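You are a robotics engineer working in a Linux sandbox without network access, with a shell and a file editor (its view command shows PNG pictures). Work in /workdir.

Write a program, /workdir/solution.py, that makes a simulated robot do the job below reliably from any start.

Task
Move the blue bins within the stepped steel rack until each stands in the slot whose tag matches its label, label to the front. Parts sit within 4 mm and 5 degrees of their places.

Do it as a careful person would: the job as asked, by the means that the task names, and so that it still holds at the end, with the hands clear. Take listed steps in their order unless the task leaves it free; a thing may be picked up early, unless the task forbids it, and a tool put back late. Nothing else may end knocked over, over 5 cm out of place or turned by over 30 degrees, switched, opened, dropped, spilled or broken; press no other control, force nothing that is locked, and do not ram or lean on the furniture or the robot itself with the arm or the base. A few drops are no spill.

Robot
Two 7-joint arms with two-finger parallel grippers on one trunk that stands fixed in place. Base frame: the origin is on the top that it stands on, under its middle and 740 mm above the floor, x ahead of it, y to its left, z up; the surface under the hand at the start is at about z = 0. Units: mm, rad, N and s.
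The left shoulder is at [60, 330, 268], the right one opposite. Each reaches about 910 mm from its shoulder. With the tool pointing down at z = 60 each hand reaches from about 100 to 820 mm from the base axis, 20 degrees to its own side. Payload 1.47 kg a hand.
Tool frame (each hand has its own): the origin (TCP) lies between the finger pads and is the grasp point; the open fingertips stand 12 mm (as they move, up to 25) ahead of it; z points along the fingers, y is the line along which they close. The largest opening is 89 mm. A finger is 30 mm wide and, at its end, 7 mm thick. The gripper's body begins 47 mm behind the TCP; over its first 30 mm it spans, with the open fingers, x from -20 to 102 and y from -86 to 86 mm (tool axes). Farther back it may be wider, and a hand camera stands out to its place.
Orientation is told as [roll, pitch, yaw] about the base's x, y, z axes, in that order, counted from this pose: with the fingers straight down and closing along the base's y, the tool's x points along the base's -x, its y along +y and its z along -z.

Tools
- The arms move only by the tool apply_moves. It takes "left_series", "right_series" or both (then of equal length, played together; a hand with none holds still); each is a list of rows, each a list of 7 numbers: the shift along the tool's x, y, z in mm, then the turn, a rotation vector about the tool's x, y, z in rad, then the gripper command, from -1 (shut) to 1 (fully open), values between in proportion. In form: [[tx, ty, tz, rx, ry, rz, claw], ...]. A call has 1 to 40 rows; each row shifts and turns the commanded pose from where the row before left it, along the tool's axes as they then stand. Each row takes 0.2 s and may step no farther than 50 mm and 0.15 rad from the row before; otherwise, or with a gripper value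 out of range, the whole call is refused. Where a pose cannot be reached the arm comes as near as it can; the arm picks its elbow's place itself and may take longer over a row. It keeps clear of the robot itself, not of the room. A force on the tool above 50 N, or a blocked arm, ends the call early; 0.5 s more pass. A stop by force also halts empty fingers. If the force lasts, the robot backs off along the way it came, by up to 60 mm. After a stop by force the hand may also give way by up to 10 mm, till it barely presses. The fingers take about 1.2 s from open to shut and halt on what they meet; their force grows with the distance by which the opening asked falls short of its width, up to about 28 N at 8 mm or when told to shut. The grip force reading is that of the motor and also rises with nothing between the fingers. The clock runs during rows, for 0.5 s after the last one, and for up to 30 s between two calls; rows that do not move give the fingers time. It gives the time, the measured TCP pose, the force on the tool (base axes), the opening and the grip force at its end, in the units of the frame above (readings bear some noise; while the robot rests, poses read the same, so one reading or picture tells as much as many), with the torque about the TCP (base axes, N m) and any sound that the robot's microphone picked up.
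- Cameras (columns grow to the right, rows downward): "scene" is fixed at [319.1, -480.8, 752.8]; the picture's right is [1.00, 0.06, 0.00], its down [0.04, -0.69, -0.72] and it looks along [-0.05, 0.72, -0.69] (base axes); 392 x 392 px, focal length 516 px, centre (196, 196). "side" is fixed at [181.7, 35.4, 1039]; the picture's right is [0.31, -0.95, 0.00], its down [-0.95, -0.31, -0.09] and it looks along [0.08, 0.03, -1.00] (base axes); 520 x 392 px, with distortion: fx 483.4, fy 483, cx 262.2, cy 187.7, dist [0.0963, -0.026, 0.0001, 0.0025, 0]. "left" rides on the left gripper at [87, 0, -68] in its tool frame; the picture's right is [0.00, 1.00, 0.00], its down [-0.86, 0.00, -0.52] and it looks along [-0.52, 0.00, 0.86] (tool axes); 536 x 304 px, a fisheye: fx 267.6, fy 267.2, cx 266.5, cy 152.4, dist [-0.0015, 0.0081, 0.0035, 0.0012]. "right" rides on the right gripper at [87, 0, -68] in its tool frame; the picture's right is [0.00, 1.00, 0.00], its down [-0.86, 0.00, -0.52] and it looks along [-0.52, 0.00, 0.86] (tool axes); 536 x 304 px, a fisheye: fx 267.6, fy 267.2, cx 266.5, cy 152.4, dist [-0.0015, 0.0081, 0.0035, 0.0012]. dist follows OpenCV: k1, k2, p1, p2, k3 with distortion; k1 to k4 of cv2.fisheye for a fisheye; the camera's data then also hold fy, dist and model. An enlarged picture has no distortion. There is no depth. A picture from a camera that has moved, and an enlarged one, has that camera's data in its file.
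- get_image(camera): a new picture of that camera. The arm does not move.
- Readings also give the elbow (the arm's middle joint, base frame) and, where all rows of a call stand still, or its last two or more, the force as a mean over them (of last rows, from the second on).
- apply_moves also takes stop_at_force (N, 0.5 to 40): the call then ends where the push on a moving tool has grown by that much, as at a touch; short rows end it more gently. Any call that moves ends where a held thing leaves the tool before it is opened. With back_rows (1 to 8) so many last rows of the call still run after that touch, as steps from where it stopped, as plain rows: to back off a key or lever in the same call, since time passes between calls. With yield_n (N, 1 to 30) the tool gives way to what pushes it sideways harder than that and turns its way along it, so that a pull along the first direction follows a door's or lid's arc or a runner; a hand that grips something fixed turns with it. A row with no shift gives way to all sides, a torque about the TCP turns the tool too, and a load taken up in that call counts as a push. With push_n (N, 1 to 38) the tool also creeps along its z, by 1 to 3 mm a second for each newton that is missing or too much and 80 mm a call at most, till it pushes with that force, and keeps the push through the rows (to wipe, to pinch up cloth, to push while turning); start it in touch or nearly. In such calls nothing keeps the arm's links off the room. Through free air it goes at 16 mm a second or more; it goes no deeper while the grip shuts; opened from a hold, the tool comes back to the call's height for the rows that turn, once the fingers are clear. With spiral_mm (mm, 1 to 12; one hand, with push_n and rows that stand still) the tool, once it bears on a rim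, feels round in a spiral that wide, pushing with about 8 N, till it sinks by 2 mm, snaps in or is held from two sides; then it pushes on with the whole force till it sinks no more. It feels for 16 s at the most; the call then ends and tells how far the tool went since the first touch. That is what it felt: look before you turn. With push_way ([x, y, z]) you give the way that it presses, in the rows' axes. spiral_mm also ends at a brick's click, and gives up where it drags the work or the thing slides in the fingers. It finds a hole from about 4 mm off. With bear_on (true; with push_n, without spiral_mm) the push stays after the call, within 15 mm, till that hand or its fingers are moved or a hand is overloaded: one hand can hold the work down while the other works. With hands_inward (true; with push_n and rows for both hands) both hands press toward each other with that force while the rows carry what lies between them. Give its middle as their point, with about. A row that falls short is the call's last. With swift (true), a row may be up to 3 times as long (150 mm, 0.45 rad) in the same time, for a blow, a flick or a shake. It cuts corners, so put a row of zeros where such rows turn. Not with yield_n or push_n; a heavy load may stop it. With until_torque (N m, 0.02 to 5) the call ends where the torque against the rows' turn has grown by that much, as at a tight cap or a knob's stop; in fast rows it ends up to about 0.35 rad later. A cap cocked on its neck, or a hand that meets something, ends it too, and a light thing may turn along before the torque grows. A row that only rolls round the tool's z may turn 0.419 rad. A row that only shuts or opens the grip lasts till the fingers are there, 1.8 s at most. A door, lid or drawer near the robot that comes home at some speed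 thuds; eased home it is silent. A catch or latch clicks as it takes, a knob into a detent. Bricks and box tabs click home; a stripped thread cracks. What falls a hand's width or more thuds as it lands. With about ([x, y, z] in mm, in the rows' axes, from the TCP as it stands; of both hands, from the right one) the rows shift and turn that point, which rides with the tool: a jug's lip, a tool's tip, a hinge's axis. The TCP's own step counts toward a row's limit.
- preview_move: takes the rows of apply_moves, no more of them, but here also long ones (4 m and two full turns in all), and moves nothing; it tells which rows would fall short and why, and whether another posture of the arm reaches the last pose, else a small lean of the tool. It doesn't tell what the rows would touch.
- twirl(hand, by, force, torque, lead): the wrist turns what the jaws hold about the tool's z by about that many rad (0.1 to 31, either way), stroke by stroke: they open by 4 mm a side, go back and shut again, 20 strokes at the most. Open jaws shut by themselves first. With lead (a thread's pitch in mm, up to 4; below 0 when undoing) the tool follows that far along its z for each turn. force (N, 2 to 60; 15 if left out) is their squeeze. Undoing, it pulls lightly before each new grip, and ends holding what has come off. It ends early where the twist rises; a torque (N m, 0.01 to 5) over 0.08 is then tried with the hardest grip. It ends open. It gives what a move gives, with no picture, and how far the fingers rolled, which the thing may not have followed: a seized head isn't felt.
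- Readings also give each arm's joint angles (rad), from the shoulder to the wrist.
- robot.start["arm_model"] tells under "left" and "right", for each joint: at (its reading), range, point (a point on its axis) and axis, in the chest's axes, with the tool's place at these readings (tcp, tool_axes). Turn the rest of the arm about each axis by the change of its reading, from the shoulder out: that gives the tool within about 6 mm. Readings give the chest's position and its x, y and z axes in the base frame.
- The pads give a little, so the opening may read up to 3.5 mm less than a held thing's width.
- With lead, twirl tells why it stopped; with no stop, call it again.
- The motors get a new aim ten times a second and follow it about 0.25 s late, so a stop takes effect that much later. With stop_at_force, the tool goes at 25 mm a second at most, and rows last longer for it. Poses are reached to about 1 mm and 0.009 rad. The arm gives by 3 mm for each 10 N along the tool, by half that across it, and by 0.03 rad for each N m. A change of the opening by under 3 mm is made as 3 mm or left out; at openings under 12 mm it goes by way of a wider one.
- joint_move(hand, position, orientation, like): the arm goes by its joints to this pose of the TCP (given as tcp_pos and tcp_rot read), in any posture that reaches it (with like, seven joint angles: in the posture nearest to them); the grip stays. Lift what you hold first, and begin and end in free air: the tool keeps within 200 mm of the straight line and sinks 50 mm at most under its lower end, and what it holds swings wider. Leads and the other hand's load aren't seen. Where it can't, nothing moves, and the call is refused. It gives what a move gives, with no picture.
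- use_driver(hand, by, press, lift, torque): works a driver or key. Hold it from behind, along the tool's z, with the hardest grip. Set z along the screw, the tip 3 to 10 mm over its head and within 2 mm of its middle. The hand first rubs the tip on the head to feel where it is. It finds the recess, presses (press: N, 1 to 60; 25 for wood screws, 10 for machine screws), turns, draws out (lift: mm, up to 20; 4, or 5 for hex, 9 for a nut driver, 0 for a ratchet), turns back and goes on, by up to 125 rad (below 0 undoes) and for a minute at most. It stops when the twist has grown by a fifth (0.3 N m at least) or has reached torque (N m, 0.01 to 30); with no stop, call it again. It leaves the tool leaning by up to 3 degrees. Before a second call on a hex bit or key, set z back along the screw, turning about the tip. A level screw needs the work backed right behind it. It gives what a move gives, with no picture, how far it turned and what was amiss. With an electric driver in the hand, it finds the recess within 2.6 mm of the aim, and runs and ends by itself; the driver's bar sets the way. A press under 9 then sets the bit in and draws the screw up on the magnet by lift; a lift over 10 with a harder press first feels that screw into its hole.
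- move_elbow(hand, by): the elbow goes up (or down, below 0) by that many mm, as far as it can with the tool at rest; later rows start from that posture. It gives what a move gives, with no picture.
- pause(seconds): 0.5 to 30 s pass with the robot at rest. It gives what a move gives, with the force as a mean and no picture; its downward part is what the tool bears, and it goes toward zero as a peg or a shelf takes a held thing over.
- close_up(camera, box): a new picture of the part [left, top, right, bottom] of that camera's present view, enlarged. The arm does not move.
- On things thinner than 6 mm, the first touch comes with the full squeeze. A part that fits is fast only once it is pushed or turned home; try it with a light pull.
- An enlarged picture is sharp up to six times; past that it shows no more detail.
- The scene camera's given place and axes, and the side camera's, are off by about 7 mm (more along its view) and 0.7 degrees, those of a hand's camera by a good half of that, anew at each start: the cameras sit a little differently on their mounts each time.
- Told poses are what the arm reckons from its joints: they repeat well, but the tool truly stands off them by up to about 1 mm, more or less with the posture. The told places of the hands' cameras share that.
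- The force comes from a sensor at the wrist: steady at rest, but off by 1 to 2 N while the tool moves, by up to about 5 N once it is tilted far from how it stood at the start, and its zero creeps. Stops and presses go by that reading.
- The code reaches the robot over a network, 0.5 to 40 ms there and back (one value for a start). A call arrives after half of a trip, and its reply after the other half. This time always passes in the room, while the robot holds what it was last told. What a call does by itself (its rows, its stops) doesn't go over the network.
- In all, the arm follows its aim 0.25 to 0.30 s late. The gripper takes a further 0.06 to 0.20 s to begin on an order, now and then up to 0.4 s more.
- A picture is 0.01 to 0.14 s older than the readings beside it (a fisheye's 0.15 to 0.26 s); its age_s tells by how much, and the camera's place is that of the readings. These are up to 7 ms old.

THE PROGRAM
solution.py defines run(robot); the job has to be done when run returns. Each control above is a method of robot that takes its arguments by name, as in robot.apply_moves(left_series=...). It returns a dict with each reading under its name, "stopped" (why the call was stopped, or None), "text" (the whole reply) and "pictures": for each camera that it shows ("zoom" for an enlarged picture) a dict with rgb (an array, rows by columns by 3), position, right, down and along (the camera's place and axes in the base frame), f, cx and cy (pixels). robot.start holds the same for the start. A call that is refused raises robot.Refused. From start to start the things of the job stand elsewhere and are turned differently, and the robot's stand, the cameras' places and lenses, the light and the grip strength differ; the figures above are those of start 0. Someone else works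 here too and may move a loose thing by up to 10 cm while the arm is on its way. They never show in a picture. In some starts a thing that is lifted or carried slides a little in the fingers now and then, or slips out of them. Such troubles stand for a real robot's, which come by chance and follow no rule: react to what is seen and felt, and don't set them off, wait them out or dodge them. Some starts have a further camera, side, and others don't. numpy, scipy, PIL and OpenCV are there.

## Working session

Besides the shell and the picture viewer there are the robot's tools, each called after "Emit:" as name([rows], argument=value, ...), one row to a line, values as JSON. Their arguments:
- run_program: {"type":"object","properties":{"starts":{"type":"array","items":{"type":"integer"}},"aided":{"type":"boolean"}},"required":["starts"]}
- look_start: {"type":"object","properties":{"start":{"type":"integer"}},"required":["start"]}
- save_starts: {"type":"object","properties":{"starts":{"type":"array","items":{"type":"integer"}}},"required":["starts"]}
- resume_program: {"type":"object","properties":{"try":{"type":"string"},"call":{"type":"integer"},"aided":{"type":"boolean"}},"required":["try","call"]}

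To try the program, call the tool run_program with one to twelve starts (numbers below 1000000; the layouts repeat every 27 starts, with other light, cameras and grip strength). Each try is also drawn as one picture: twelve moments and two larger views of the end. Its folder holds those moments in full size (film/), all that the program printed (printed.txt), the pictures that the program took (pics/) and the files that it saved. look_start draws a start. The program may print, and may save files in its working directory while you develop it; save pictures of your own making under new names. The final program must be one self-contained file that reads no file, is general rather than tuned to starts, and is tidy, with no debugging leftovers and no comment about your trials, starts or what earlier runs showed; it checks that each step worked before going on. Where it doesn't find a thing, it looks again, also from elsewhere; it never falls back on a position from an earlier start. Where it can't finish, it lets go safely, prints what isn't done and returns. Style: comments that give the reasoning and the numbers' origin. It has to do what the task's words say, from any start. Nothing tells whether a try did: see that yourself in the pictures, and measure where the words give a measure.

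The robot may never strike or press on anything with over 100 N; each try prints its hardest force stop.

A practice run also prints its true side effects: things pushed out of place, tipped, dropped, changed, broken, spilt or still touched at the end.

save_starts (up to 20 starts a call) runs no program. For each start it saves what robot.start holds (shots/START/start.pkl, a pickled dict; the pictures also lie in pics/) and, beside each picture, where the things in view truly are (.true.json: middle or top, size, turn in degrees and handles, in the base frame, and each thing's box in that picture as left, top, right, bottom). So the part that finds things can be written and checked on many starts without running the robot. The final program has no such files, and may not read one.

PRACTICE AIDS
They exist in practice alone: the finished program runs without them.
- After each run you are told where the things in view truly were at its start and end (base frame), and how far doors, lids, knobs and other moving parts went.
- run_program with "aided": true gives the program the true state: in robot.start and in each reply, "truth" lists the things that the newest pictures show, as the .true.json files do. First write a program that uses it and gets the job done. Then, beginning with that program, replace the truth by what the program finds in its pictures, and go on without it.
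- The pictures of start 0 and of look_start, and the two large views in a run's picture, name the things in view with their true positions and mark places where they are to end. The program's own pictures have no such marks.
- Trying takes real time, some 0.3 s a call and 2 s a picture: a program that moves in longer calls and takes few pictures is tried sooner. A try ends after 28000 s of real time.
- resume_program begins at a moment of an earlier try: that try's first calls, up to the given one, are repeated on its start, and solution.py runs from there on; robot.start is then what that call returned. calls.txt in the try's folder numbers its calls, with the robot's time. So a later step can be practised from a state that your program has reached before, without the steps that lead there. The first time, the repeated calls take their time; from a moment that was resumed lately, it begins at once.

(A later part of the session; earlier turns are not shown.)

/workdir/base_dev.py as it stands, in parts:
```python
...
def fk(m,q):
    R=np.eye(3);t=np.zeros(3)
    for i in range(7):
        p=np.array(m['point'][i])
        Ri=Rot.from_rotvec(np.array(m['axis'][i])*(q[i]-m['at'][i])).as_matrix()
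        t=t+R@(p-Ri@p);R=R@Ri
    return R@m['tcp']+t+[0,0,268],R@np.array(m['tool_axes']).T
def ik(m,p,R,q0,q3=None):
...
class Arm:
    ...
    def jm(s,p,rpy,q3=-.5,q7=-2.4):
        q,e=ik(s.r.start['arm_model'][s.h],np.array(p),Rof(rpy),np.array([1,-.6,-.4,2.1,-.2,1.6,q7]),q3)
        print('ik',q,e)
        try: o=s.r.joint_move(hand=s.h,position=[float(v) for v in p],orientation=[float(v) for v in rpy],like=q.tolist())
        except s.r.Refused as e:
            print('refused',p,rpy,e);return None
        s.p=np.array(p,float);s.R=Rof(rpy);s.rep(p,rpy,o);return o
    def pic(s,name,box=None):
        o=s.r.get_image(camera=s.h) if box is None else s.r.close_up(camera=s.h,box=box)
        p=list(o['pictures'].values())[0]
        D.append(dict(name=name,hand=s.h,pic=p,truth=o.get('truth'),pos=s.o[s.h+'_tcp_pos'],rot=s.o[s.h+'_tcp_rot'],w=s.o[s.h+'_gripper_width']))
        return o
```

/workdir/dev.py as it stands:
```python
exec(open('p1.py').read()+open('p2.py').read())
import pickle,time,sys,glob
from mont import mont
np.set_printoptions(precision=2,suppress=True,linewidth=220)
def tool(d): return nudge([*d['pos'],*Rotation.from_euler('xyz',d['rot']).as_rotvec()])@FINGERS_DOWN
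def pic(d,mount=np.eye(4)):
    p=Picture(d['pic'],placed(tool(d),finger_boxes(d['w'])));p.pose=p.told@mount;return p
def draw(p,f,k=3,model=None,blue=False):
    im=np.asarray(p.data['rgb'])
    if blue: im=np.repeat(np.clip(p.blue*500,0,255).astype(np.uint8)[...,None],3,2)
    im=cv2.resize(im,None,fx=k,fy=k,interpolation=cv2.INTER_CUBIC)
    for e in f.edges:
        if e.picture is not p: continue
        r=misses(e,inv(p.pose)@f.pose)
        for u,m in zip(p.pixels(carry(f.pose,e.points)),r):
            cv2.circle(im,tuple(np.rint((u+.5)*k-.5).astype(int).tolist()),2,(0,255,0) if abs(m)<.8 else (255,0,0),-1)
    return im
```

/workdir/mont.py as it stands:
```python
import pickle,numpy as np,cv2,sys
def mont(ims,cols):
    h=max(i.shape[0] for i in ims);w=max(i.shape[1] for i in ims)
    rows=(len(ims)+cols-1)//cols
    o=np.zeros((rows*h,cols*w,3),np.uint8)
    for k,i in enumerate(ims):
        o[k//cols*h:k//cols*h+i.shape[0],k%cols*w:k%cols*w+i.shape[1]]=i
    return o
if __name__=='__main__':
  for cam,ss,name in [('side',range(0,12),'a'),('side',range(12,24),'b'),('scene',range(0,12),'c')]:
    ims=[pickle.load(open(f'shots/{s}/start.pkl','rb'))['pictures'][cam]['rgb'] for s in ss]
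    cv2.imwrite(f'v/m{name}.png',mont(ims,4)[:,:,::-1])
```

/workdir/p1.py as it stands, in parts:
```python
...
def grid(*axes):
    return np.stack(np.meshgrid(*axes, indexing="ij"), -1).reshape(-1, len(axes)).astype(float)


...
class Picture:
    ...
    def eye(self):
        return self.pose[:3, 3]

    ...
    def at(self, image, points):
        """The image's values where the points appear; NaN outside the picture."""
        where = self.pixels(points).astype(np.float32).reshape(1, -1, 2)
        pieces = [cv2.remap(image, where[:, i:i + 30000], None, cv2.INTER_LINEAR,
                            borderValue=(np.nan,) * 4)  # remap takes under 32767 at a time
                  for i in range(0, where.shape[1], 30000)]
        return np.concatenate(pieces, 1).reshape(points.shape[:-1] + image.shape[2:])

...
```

View /workdir/runs/012_start115/film.png

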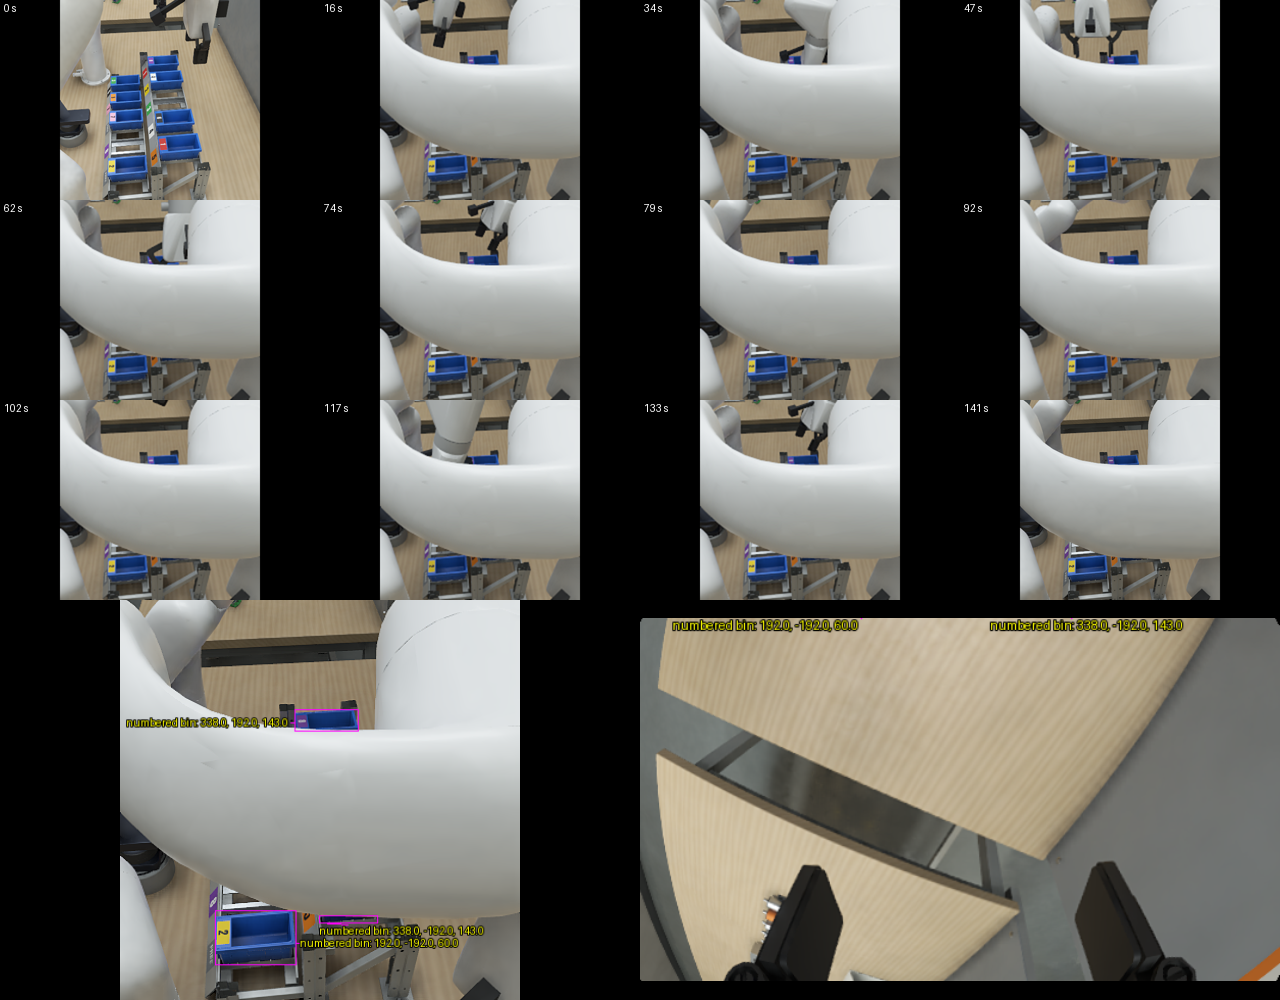

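```bash
cd /workdir && cat > t10.py <<'E'
from dev import *
import base_dev as B
S=[pickle.load(open(f'shots/{s}/start.pkl','rb')) for s in range(40)]
c=np.array([s['pictures']['scene']['position'] for s in S]);print('scene cam',c.min(0),c.max(0))
c=np.array([s['pictures']['side']['position'] for s in S if 'side' in s['pictures']]);print('side cam',len(c),c.min(0),c.max(0))
m=S[0]['arm_model']['left'];T=np.array(m['tool_axes']);print('joint pts in tool',(np.array(m['point'][4:])-m['tcp'])@T.T)
for f in sorted(glob.glob('runs/011*/D.pkl')):
    D=pickle.load(open(f,'rb'));p=pic(D[0],D[0]['mount']);r=D[0]['rack'][:3,3]
    def edge(pts):
        c=p.at(p.rgb,pts);w=(c[:,0]-c[:,2])/c.sum(1);i=np.argmax(~(w>.5*w[:10].mean()));return pts[i,:2],bool(np.isnan(w[i]))
    print(r[:2],'far',*edge(grid(np.arange(r[0]+300,900,2),[p.eye[1]],[0])),'left',edge(grid([300],np.arange(r[1]+420,1100,2),[0]))[0][1],'right',edge(grid([250],np.arange(r[1]-420,-1100,-2),[0]))[0][1])
E
python t10.py;  ./lg 012_start116 | grep -v PIC | grep -A8 "^71 " | cut -c1-135
```

```text
scene cam [-298.5 -834.1  635.5] [ 981.2  920.1 1146.5]
side cam 40 [-174.2 -250.5  996.6] [ 686.3  372.8 1528.1]
joint pts in tool [[  63.98  -41.03 -246.82]
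 [  63.98  -41.03 -246.82]
 [  -0.     -0.04 -149.8 ]]
[242.01  49.93] far [754.01  82.61] False left 843.9318396378533 right -672.0681603621467
[241.5  150.37] far [753.5  171.76] False left 862.3712088544075 right -575.6287911455925
[192.21  -0.89] far [704.21  42.29] False left 709.1147963916536 right -724.8852036083464
[241.25  50.32] far [753.25  61.25] False left 762.3165820610154 right -689.6834179389846
[242.29 150.59] far [752.29 193.37] False left 858.5851332718312 right -559.4148667281688
[192.63  -0.5 ] far [704.63 -12.41] False left 787.501241869049 right -782.498758130951
[241.8   49.79] far [753.8   67.67] False left 771.7910420184962 right -674.2089579815038
[191.26   0.55] far [703.26  23.26] False left 712.5500605855227 right -715.4499394144773
[241.15  49.75] far [755.15  88.04] False left 765.746061439912 right -670.253938560088
[191.2   -0.83] far [699.2    5.02] False left 777.1676465821749 right -710.8323534178251
[240.92  49.89] far [750.92  60.77] False left 837.8902365576234 right -664.1097634423766
[191.58   0.53] far [703.58  30.71] False left 710.5256464555041 right -711.4743535444959
71 113.1 apply l 24 [237.9, 118.1, 145.3] [0.38, 0.168, 0.075] w 80.0 F [-1.2, 0.1, 1.5] q [ 0.09 -0.29 0.81 2.48 0.11 1.27 -2.31] 
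 fitq bin1 0.85 [-0.6 0.58 0.59 -0.28 -1.51 -0.26]
 inspect [-0.6 0.58 0.59 -0.28 -1.51 -0.26] c [240.28 149.34 64.91]
73 116.6 apply l 14 8 [238.7, 139.6, 90.5] [0.375, 0.143, 0.055] w 80.0 F [-1.0, 0.0, 1.3] q [ 0.04 -0.23 0.86 2.62 0.06 1.06 -2.29] 
74 118.7 apply l 1 [238.8, 139.5, 90.7] [0.375, 0.143, 0.055] w 58.0 F [-1.1, -0.2, 1.3] q [ 0.04 -0.23 0.86 2.62 0.06 1.06 -2.29] 
75 120.1 apply l 4 10 [239.1, 139.4, 105.3] [0.375, 0.143, 0.055] w 58.0 F [-1.2, -0.1, 0.6] q [ 0.06 -0.28 0.84 2.6 0.09 1.12 -2.33] 
76 126.2 apply l 28 [410.2, 480.5, 143.2] [-0.002, 0.196, 1.569] w 58.0 F [0.0, -0.3, -1.3] q [-0.44 -0.11 -0.05 2.41 0.21 0.94 -2.19] 
77 133.1 apply l 34 3 [410.4, 481.4, 56.1] [-0.002, 0.196, 1.57] w 58.0 F [-0.1, -0.6, 0.2] q [-0.43 0.09 -0.05 2.48 0.29 0.68 -2.28] T
78 134.5 apply l 1 [410.5, 481.4, 56.0] [-0.002, 0.196, 1.57] w 79.5 F [0.1, -0.4, -0.6] q [-0.43 0.09 -0.05 2.48 0.29 0.68 -2.28] 
```

```bash
cd /workdir && wc -l p1.py p2.py && cat p2.py
```

```text
  546 p1.py
  547 p2.py
 1093 total


# ---------------------------------------------------------------------------- the arm

OPEN, SHUT = 0.8, -1.0  # 0.8 is 80 mm: each finger is then midway between two neighbouring bins
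FREE_HEIGHT = 400.0  # far enough above the rack for joint moves, which may sag by 50 mm


def position(pose):
    return pose[:3, 3]


def at_height(pose, z):
    return shift(z=z - pose[2, 3]) @ pose


def view(x, y, z, pitch, yaw=0.0):
    """The tool pose that puts the hand camera at (x, y, z); at pitch 0.55 it looks down."""
    return shift(x, y, z) @ turn(z=yaw) @ turn(y=pitch) @ FINGERS_DOWN @ shift(*-CAMERA_IN_TOOL)


class Arm:
    """One arm with its gripper and camera.  Moves are reckoned from the measured pose."""

    def __init__(self, robot, hand):
        self.robot, self.hand = robot, hand
        self.side = 1 if hand == "left" else -1
        self.shoulder = shift(60, 330 * self.side)
        self.reply = robot.start
        self.claw = 1.0
        self.mount = np.eye(4)  # how the camera truly sits, in its told frame

    def reading(self, name):
        return np.array(self.reply[f"{self.hand}_{name}"])

    @property
    def pose(self):
        spin = Rotation.from_euler("xyz", self.reading("tcp_rot")).as_rotvec()
        return nudge([*self.reading("tcp_pos"), *spin]) @ FINGERS_DOWN

    @property
    def holds_bin(self):
        # A bin is 48 to 58 across, and the pads give by up to 3.5.
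        return self.claw == SHUT and 44 < self.reading("gripper_width") < 62

    def bearing(self, pose):
        x, y, _ = position(inv(self.shoulder) @ pose)
        return np.arctan2(y, x)

    def heading(self, pose):
        """The tool's yaw, counted so that it never jumps within the wrist's range.  The wrist's
        stop lies where the camera points to the shoulder; the elbow adds 0.4 rad to that."""
        *_, z, w = Rotation.from_matrix((pose @ inv(FINGERS_DOWN))[:3, :3]).as_quat()
        stop = self.bearing(pose) - 0.4 * self.side
        return stop + (2 * np.arctan2(z, w) - stop) % (2 * np.pi * self.side)

    def route(self, start, goal, height):
        """Up to the height, across and down, turning the way round that the wrist can go."""
        first, last = (at_height(pose, max(pose[2, 3], height)) for pose in (start, goal))
        a, b = (np.array([*position(pose), self.heading(pose)]) for pose in (first, last))
        between = np.linspace(a, b, 2 + int(abs(b[3] - a[3]) / 2))[1:-1]
        return [first, *(shift(*p[:3]) @ turn(z=p[3]) @ FINGERS_DOWN for p in between), last, goal]

    def rows(self, path, step, twist=0.12):
        """Rows that lead straight from pose to pose, `step` mm or `twist` rad at a time."""
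        rows, here = [], self.pose
        for goal in path:
            change = inv(here) @ goal
            way, spin = position(change), rotation_vector(change)
            count = int(np.ceil(max(norm(way) / step, norm(spin) / twist, 1)))
            rows += [[*carry(turn(*(-spin * i / count)), way / count), *(spin / count), self.claw]
                     for i in range(count)]
            here = goal
        return np.array(rows).tolist()

    def reaches(self, *path):
        try:
            reply = self.robot.preview_move(**{f"{self.hand}_series": self.rows(path, 150, 0.6)})
        except self.robot.Refused:
            return False
        return not any("fall short" in key for key in reply)

    def feel(self, *path, step=5, force=None):
        """Follows the path; tells whether a touch of `force` N (or anything else) stopped it."""
        # The still row at the end lets the arm come to rest before the next picture.
        rows = self.rows(path, step) + [[0, 0, 0, 0, 0, 0, self.claw]]
        guard = {"stop_at_force": force} if force else {}
        for first in range(0, len(rows), 40):
            series = {f"{self.hand}_series": rows[first:first + 40]}
            self.reply = self.robot.apply_moves(**series, **guard)
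            if self.reply["stopped"]:
                return True
        return False

    def move(self, *path, force=None):
        """Follows a path that should be free; slowly if it is to stop at a touch."""
        if self.feel(*path, step=5 if force else 30, force=force):
            raise Setback(self.reply["stopped"])
        error = inv(self.pose) @ path[-1]
        if norm(position(error)) > 5 or norm(rotation_vector(error)) > 0.05:  # 5 times the usual
            raise Setback("the arm fell short of its aim")

    def rise(self, z):
        if self.pose[2, 3] < z:
            self.move(at_height(self.pose, z))

    def grip(self, claw):
        self.claw = claw
        self.feel()

    def swing_to(self, pose):
        """Goes there in a posture (elbow up, wrist short of its stop) that serves all slots."""
        angles = Rotation.from_matrix((pose @ inv(FINGERS_DOWN))[:3, :3]).as_euler("xyz")
        self.reply = self.robot.joint_move(
            hand=self.hand, position=position(pose).tolist(), orientation=angles.tolist(),
            like=[1.0, -0.4, -0.4, 2.0, -0.1, 1.5, -2.4])

    def stand_aside(self):
        """Swings the raised arm round its shoulder till it points 25 degrees outward."""
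        self.rise(FREE_HEIGHT)
        self.move(self.shoulder @ turn(z=np.radians(25 * self.side)) @ shift(360, 0, FREE_HEIGHT)
                  @ turn(z=-self.bearing(self.pose)) @ FINGERS_DOWN)

    def look(self):
        data = self.robot.get_image(camera=self.hand)["pictures"][self.hand]
        picture = Picture(data, placed(self.pose, finger_boxes(self.reading("gripper_width"))))
        picture.pose = picture.told @ self.mount
        return picture


# ---------------------------------------------------------------------------- room to move

# The tool in the frame of the bin that it grips across its width.  At 10 mm under the rim the
# fingertips stay just above the slot's lips.  The lean of 0.2 rad lets the arm reach slots
# close to its shoulder.
GRIP = shift(2, 0, -10) @ turn(y=0.2) @ FINGERS_DOWN
# A stray may be gripped from any of its four long sides; the best grips come first.
STRAY_GRIPS = [BIN_MIDDLE @ turn(x=quarter * np.pi / 2) @ shift(x, 0, z) @ turn(y=way * lean)
               @ turn(z=half * np.pi) @ FINGERS_DOWN
               for z, lean, x, way, half, quarter
               in product((12, 20, 28), (0.2, 0.5, 0.8), (0, -25, 25), (1, -1), range(2), range(4))]
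APPROACH = 58.0  # this far from the grip, the open fingertips are 30 mm clear of the bin

# Points of the hand in the tool's frame: fingers (open to gripping), links, body and wrist.
FINGER_POINTS = grid((-15, 0, 15), (-47, -40, -30, 30, 40, 47), range(-24, 25, 8))
BODY_POINTS = np.vstack([grid((-15, 15), (-70, -55, 55, 70), [-30]),
                         grid(np.linspace(-20, 102, 7), np.linspace(-86, 86, 9), (-47, -77, -110)),
                         grid((-50, 0, 50), (-50, 0, 50), range(-300, -109, 38))])
HAND_POINTS = np.vstack([FINGER_POINTS, BODY_POINTS])
# In the rack's frame: the table, the two tiers up to their lips, and the side frames.
FIXTURES = [box((-2000, -2000, -500), (2000, 2000, 3)),
            box((-80, -250, 0), (60, 250, 45)), box((66, -250, 0), (206, 250, 128)),
            *(box((front, y - 19, 0), (back, y + 19, top)) for y in (-264, 264)
              for front, back, top in ((-80, 60, 80), (55, 225, 165)))]
TRUNK = box((-500, -80, 0), (60, 80, 1200))  # the mast between the shoulders

# How a bin can stand on the table: upright, or on its back end, whose rim tips it by 5 degrees.
UPRIGHT = shift(z=BIN_HEIGHT)
ON_END = shift(25, 0, 56.3) @ turn(y=np.radians(85))


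def approach(grip):
    """The pose from which the hand comes: as nearly from above as the bin's sides allow."""
    closing = grip[:3, 1]
    return shift(*APPROACH * unit((0, 0, 1) - closing[2] * closing)) @ grip


def foot_offsets(pose, slot):
    """How far a bin's four foot corners are from their places in a slot, in the slot's axes."""
    return carry(inv(slot) @ pose, FOOT) - FOOT


def is_seated(pose, slot):
    """Within the job's 4 mm and 5 degrees, and no corner even halfway up a lip."""
    error = inv(slot) @ pose
    return (norm(error[:2, 3]) < 4 and norm(rotation_vector(error)) < np.radians(5)
            and abs(foot_offsets(pose, slot)[:, 2]).max() < LIP_HEIGHT / 2)


def obstructs(pose, slot):
    """Whether a bin reaches into the room through which a slot's bin goes in and out."""
    shaft = placed(slot, [box((-58, -31, -45), (58, 31, 200))])
    return any(inside(box_points(b), shaft).any() for b in placed(pose, BIN.boxes))


def bin_boxes(poses):
    return [b for pose in poses for b in placed(pose, BIN.boxes)]


# ---------------------------------------------------------------------------- what is where

Bin = namedtuple("Bin", "pose home")  # home: index of the slot whose tag matches, or None
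PROOF = 0.4  # a right fit confirms 0.55 to 1 of the edges, a fit to clutter up to 0.3
NEARBY = (4, 4, 4, 0.04, 0.04, 0.04)  # how far a bin may be from where it was last seen


class Scene:
    """Rack, tags and bins, as the arm's camera finds them."""

    def __init__(self, arm, hint):
        self.arm, self.hint = arm, hint
        self.rack = None
        self.tags = {}  # slot index -> Print, for the slots that carry a number
        self.bins = []
        self.bench = None  # a bare spot on the table, once one was needed

    @property
    def slots(self):
        return self.rack @ np.array(SLOTS)

    def slot_of(self, pose):
        return next((i for i, slot in enumerate(self.slots) if is_seated(pose, slot)), None)

    def settled(self, pose):
        """A seated bin's height and tilt are known better from its slot than from a picture."""
        index = self.slot_of(pose)
        return pose if index is None else shift(*(pose - self.slots[index])[:2, 3]) @ self.slots[index]

    def poses(self, but=None):
        return [one.pose for one in self.bins if one is not but]

    def forget(self, one):
        self.bins = [other for other in self.bins if other is not one]

    def has_room(self, points, but=None):
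        obstacles = [TRUNK, *placed(self.rack, FIXTURES), *bin_boxes(self.poses(but))]
        return not inside(points, obstacles).any()

    def look_from(self, views):
        """Pictures from those of the tool poses that the arm can take."""
        arm, pictures = self.arm, []
        arm.claw = 1.0
        for goal in views:
            route = arm.route(arm.pose, goal, 300)  # over a stray that lies on the upper bins
            if self.has_room(carry(goal, HAND_POINTS)) and arm.reaches(*route):
                arm.move(*route)
                pictures.append(arm.look())
        return pictures

    def find_rack(self):
        """Looks down from where the first pictures showed blue, then from elsewhere."""
        spots = [(380, 0), (380, 250), (380, -250), (300, 120), (300, -120)]
        self.arm.rise(FREE_HEIGHT)
        for x, y in spots if self.hint is None else [self.hint, *spots]:
            try:
                self.arm.swing_to(view(x - 50, y, 600, 0.45))
            except self.arm.robot.Refused:
                continue
            picture = self.arm.look()
            rack, score = search_rack(picture)
            if score > 2.5:  # each bin in a slot gives about 0.8
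                return rack, picture
        raise Setback("the rack was not found")

    def measure_rack(self):
        """Finds the rack's pose and the camera's mount; returns the pictures taken for it."""
        self.rack, overview = self.find_rack()
        # Half of the mean, since a rough pose lowers the likeness of all bins.
        alike = likeness(overview, self.slots)
        filled = np.flatnonzero(alike > alike.mean() / 2)
        # With the wrist turned, the mount's error turns too and so stands out from the rack's.
        # The three views from the front show every tag and label past the fingers.
        views = [view(40, 0, 400, 0.45, 1.5 * self.arm.side),
                 *(view(-70, y, 400, 0.3) for y in (144, 0, -144))]
        pictures = [overview, *self.look_from(self.rack @ np.array(views))]
        fits = [fit_rack(picture, self.rack, filled) for picture in pictures]
        edges = [f.edges[0] for f in fits if f.quality > PROOF]
        if len(edges) < 4:
            raise Setback("the rack could not be measured")
        self.rack, self.arm.mount = calibrate(edges, self.rack)
        for picture in pictures:
            picture.pose = picture.told @ self.arm.mount
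        return pictures

    def bins_in_slots(self, pictures):
        slots, poses = self.slots, []
        filled = np.max([likeness(picture, slots) for picture in pictures], 0) > 0.4
        known = {self.slot_of(one.pose) for one in self.bins}
        for i in np.flatnonzero(filled):
            others = bin_boxes(slots[filled & (np.arange(len(slots)) != i)])
            found = fit(pictures, BIN, slots[i], NEARBY, others)
            if found.quality > PROOF and is_seated(found.pose, slots[i]):
                poses.append(self.settled(found.pose))
            elif i in known and len(self.bins) < len(self.tags):  # a lost bin may lie on it
                poses.append(slots[i])
        return poses

    def find_strays(self, pictures, poses):
        """Looks over the rack and round it for bins outside the slots, and adds what it finds
        (and the pictures it takes) to the two lists."""
        side = self.arm.side
        views = [self.rack @ view(x, y, 450, 0.45, 1.5 * side)
                 for x, y in ((150, -200), (230, 0), (150, 200), (150, 380 * side))]
        pictures += self.look_from(views)
        spots = carry(self.rack, grid(range(-200, 450, 10), range(-600, 601, 10), range(25, 230, 15)))
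        for _ in range(len(self.tags) - len(poses) + 1):
            spot = find_odd_spot(pictures, bin_boxes(poses), spots)
            if spot is None or len(poses) >= len(self.tags):
                return
            above = shift(*spot[:2], max(spot[2] + 240, 370))
            above = above @ turn(z=self.arm.bearing(above) + 1.2 * side)
            close = self.look_from([above @ view(x, y, 0, pitch) for x, y, pitch in (
                (0, 170, 0.45), (-170, 0, 0.1), (0, -170, 0.45), (150, 0, 0.9))])
            pictures += close
            found = fit_stray(pictures, bin_boxes(poses), spot)
            if found.quality > PROOF:
                poses.append(self.settled(found.pose))
            spots = spots[norm(spots - spot, axis=1) > 60]

    def survey(self):
        """Finds rack and bins anew, and gives each bin the slot whose tag is like its label."""
        pictures = self.measure_rack()
        poses = self.bins_in_slots(pictures[1:])
        if not self.tags:
            tags = [read_sticker(pictures, [carry(slot, TAG)], bin_boxes(poses))
                    for slot in self.slots]
            self.tags = {i: tag for i, tag in enumerate(tags) if is_number(tag)}
        if len(poses) < len(self.tags):
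            self.find_strays(pictures, poses)
        if not (poses and self.tags):
            raise Setback("no bins or no tags were made out")
        labels = [read_sticker(pictures, carry(pose, BIN.stickers), bin_boxes(poses))
                  for pose in poses]
        costs = np.array([[difference(label, tag) for tag in self.tags.values()]
                          for label in labels])
        homes = {i: list(self.tags)[j] for i, j in zip(*linear_sum_assignment(costs))
                 if costs[i, j] < 2}  # like prints differ by less than 0.8
        self.bins = [Bin(pose, homes.get(i)) for i, pose in enumerate(poses)]

    def find_bench(self):
        """A spot of bare table beside or behind the rack with room for the hand, or None."""
        side = self.arm.side
        for x, y in ((170, 430 * side), (100, -430 * side), (360, 0)):
            if self.bench is not None:
                break
            spot = self.rack @ shift(x, y)
            for picture in self.look_from([spot @ view(0, 0, 420, 0.35, 1.5 * side)]):
                points = carry(spot, grid(range(-80, 81, 8), range(-80, 81, 8), [0]))
                colours = picture.at(picture.rgb, points[picture.shows(points, [])])
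                # Wood grain and soft shadows stay within a quarter of the table's colour.
                if np.mean(abs(colours / np.median(colours, 0) - 1).max(1) > 0.25) < 0.02:
                    self.bench = spot
        return self.bench

    def inspect(self, one):
        """Measures a standing bin from where the hand is."""
        model = LOOSE_BIN if self.slot_of(one.pose) is None else BIN
        found = fit([self.arm.look()], model, one.pose, NEARBY, bin_boxes(self.poses(but=one)))
        if found.quality < PROOF or self.slot_of(found.pose) != self.slot_of(one.pose):
            self.forget(one)
            raise Setback("a bin is not where it should be")
        return self.settled(found.pose)

    def sight(self, hang, index):
        """Measures the carried bin (in the tool's frame) and a slot in one picture."""
        if not self.arm.holds_bin:
            raise Setback("a bin slipped out of the fingers")
        picture = self.arm.look()
        held = fit_held(picture, self.arm.pose @ hang)
        slot = fit([picture], assembly([(inv(SLOTS[index]), TAGS)]), self.slots[index],
                   (2, 2, 2, 0.002, 0.002, 0.003), bin_boxes([held.pose, *self.poses()]))
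        if min(held.quality, slot.quality) < PROOF:
            raise Setback("the carried bin or its slot could not be made out")
        return inv(self.arm.pose) @ held.pose, slot.pose


# ---------------------------------------------------------------------------- the job

# goal: where the bin is to stand.  index: of that slot, or None on the table.
Move = namedtuple("Move", "bin grip goal index")


class Job:
    """Chooses the moves and makes them."""

    def __init__(self, robot):
        hint = blue_middle([Picture(data) for data in robot.start["pictures"].values()])
        on_right = hint is not None and hint[1] < -40  # either arm reaches a rack in the middle
        self.arm = Arm(robot, "right" if on_right else "left")
        self.idle_arm = Arm(robot, "left" if on_right else "right")
        self.scene = Scene(self.arm, hint)
        self.refuge = None  # the tool pose at which the carried bin can be let go

    # ---- planning

    def carry_height(self, move):
        """A bin hangs 40 under the TCP, or 80 on end, and may slide and tip by 40 more."""
        tops = [box_points(b, 2)[:, 2].max() for b in bin_boxes(self.scene.poses())]
        return max([TIERS[-1][1], *tops]) + (87 if move.grip is GRIP else 140)

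    def into_slots(self, one, indices):
        scene = self.scene
        for index in indices:
            if not any(obstructs(pose, scene.slots[index]) for pose in scene.poses(but=one)):
                yield Move(one, GRIP, scene.slots[index], index)

    def onto_bench(self, one):
        """The hand can tip a bin by a quarter turn at a time, so one that lies on its side or
        its face is first stood on end and then upright."""
        grips = [grip for grip in STRAY_GRIPS if self.can_grip(one, one.pose, grip)]
        if grips and self.scene.find_bench() is not None:
            for stance, grip, yaw in product((UPRIGHT, ON_END), grips, (90, 180, 270, 0)):
                goal = self.scene.bench @ turn(z=np.radians(yaw) * self.arm.side) @ stance
                yield Move(one, grip, goal, None)

    def useful_moves(self):
        """The moves that bring the job forward, the most urgent first."""
        scene = self.scene
        homes = [one.home for one in scene.bins]
        spare = [i for i in range(len(SLOTS)) if i not in homes]
        nearest = sorted(scene.bins, key=lambda one: norm(position(one.pose - self.arm.pose)[:2]))
        for one in nearest:  # strays first: they may lie on other bins
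            if scene.slot_of(one.pose) is None:
                yield from self.into_slots(one, [] if one.home is None else [one.home])
                yield from self.into_slots(one, range(len(SLOTS)))
                yield from self.onto_bench(one)
        waiting = [one for one in nearest if scene.slot_of(one.pose) not in (None, one.home)
                   and not any(obstructs(pose, one.pose) for pose in scene.poses(but=one))]
        for one in waiting:
            yield from self.into_slots(one, [] if one.home is None else [one.home])
        for one in waiting:  # they stand in each other's slots, so one has to make way
            if scene.slot_of(one.pose) in homes:
                yield from self.into_slots(one, spare)

    def can_grip(self, one, pose, grip):
        """Whether the hand, leaning 60 degrees at most, has room at a bin with that pose."""
        tool = pose @ grip
        sweep = carry_each(np.linspace(tool, approach(tool), 4), HAND_POINTS)
        return (tool[2, 2] < -0.5 and not inside(carry(grip, BODY_POINTS), BIN.boxes).any()
                and self.scene.has_room(sweep, but=one))

    def is_possible(self, move):
        one, arm = move.bin, self.arm
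        if not all(self.can_grip(one, pose, move.grip) for pose in (move.goal, one.pose)):
            return False
        if self.scene.slot_of(one.pose) is not None:  # the arm's posture serves all slots
            return True
        start, end, height = one.pose @ move.grip, move.goal @ move.grip, self.carry_height(move)
        return arm.reaches(*arm.route(arm.pose, start, height), *arm.route(start, end, height))

    def next_move(self):
        return next(filter(self.is_possible, self.useful_moves()), None)

    # ---- moving bins

    def pick(self, move):
        """Lifts the bin just off its place; returns its pose in the tool's frame."""
        arm = self.arm
        arm.claw = OPEN
        arm.move(*arm.route(arm.pose, approach(move.bin.pose @ move.grip), self.carry_height(move)))
        pose = self.scene.inspect(move.bin)
        for higher in (0, 3):  # if it will not lift, the fingertips have pinched the lips too
            tool = shift(z=higher) @ pose @ move.grip
            arm.move(approach(tool), tool, force=8)
            self.refuge = tool
            arm.grip(SHUT)
            hang = inv(arm.pose) @ pose
            if arm.holds_bin and not arm.feel(shift(z=LIP_HEIGHT + 5) @ arm.pose, force=10):
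                self.scene.forget(move.bin)
                self.refuge = move.goal @ inv(hang)
                return hang
            arm.grip(OPEN)
        raise Setback("a bin could not be lifted")

    def line_up(self, hang, index, aside):
        """Brings the bin level over the lips; returns its hang and the pose to lower it to."""
        for _ in range(4):
            hang, slot = self.scene.sight(hang, index)
            aim = slot @ shift(*aside)
            hover = shift(z=LIP_HEIGHT + 4) @ aim
            if np.all(abs(foot_offsets(self.arm.pose @ hang, hover)) < (1.2, 1, 3)):
                break
            if self.arm.feel(hover @ inv(hang), force=4):
                break
        return hang, aim

    def seat(self, hang, index):
        """Lowers the bin into a slot, again and a little aside until it is seen to be seated."""
        arm = self.arm
        for aside in ((0, 0), (0, 0), (-2, 0), (2, 0), (0, -1.5), (0, 1.5)):
            hang, aim = self.line_up(hang, index, aside)
            arm.feel(shift(z=-3) @ aim @ inv(hang), step=3, force=3)
            hang, slot = self.scene.sight(hang, index)
            if is_seated(arm.pose @ hang, slot):
                return
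            lowest = foot_offsets(arm.pose @ hang, slot)[:, 2].min()
            arm.move(shift(z=max(LIP_HEIGHT - lowest, 0) + 4) @ arm.pose, force=10)
        raise Setback("a bin would not go into its slot")

    def make(self, move):
        arm = self.arm
        hang = self.pick(move)
        # The last 90 mm (a slide, and the height of a bin that may be in the way) go by feel.
        arm.move(*arm.route(arm.pose, shift(z=90) @ self.refuge, self.carry_height(move)))
        if move.index is None:
            arm.feel(shift(z=-8) @ self.refuge, step=3, force=3)
        else:
            self.seat(hang, move.index)
        arm.grip(OPEN)
        arm.move(approach(arm.pose), force=8)
        pose = self.scene.inspect(Bin(move.goal, move.bin.home))
        self.scene.bins.append(Bin(pose, move.bin.home))

    def withdraw(self):
        """Sets down a bin that is still held, and takes the hand up; all of it by feel."""
        arm = self.arm
        if arm.holds_bin:
            if norm(position(self.refuge - arm.pose)[:2]) > 15:
                arm.feel(*arm.route(arm.pose, shift(z=50) @ self.refuge, 300), force=8)
            arm.feel(at_height(arm.pose, self.refuge[2, 3] - 3), step=3, force=3)
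        arm.grip(OPEN)
        arm.feel(approach(arm.pose), force=15)

    def sort(self):
        """Moves bins until a fresh look at the rack leaves nothing to do; tells if it got there."""
        for _ in range(8):
            try:
                if self.scene.rack is None:
                    self.idle_arm.stand_aside()
                self.scene.survey()
                # No bin needs more than three moves.
                moves = islice(iter(self.next_move, None), 3 * len(self.scene.bins))
                made = [self.make(move) for move in moves]
                if not made:
                    return True
            except (Setback, self.arm.robot.Refused) as reason:
                print(f"Looking again: {reason}")
                self.withdraw()
        return False

    def not_done(self):
        scene = self.scene
        right = {one.home for one in scene.bins if scene.slot_of(one.pose) == one.home}
        return [f"slot {i % 5 + 1} from the left in the {('lower', 'upper')[i // 5]} tier"
                for i in scene.tags if i not in right]


def run(robot):
    job = Job(robot)
    checked = job.sort()
    job.arm.feel(at_height(job.arm.pose, FREE_HEIGHT), step=30)
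    for slot in job.not_done():
        print(f"Not done: {slot} does not hold its bin.")
    if not checked:
        print("Not done: too many setbacks; the rack has had no final check.")
    elif not job.not_done():
        print("Done: every numbered slot holds its bin.")
```

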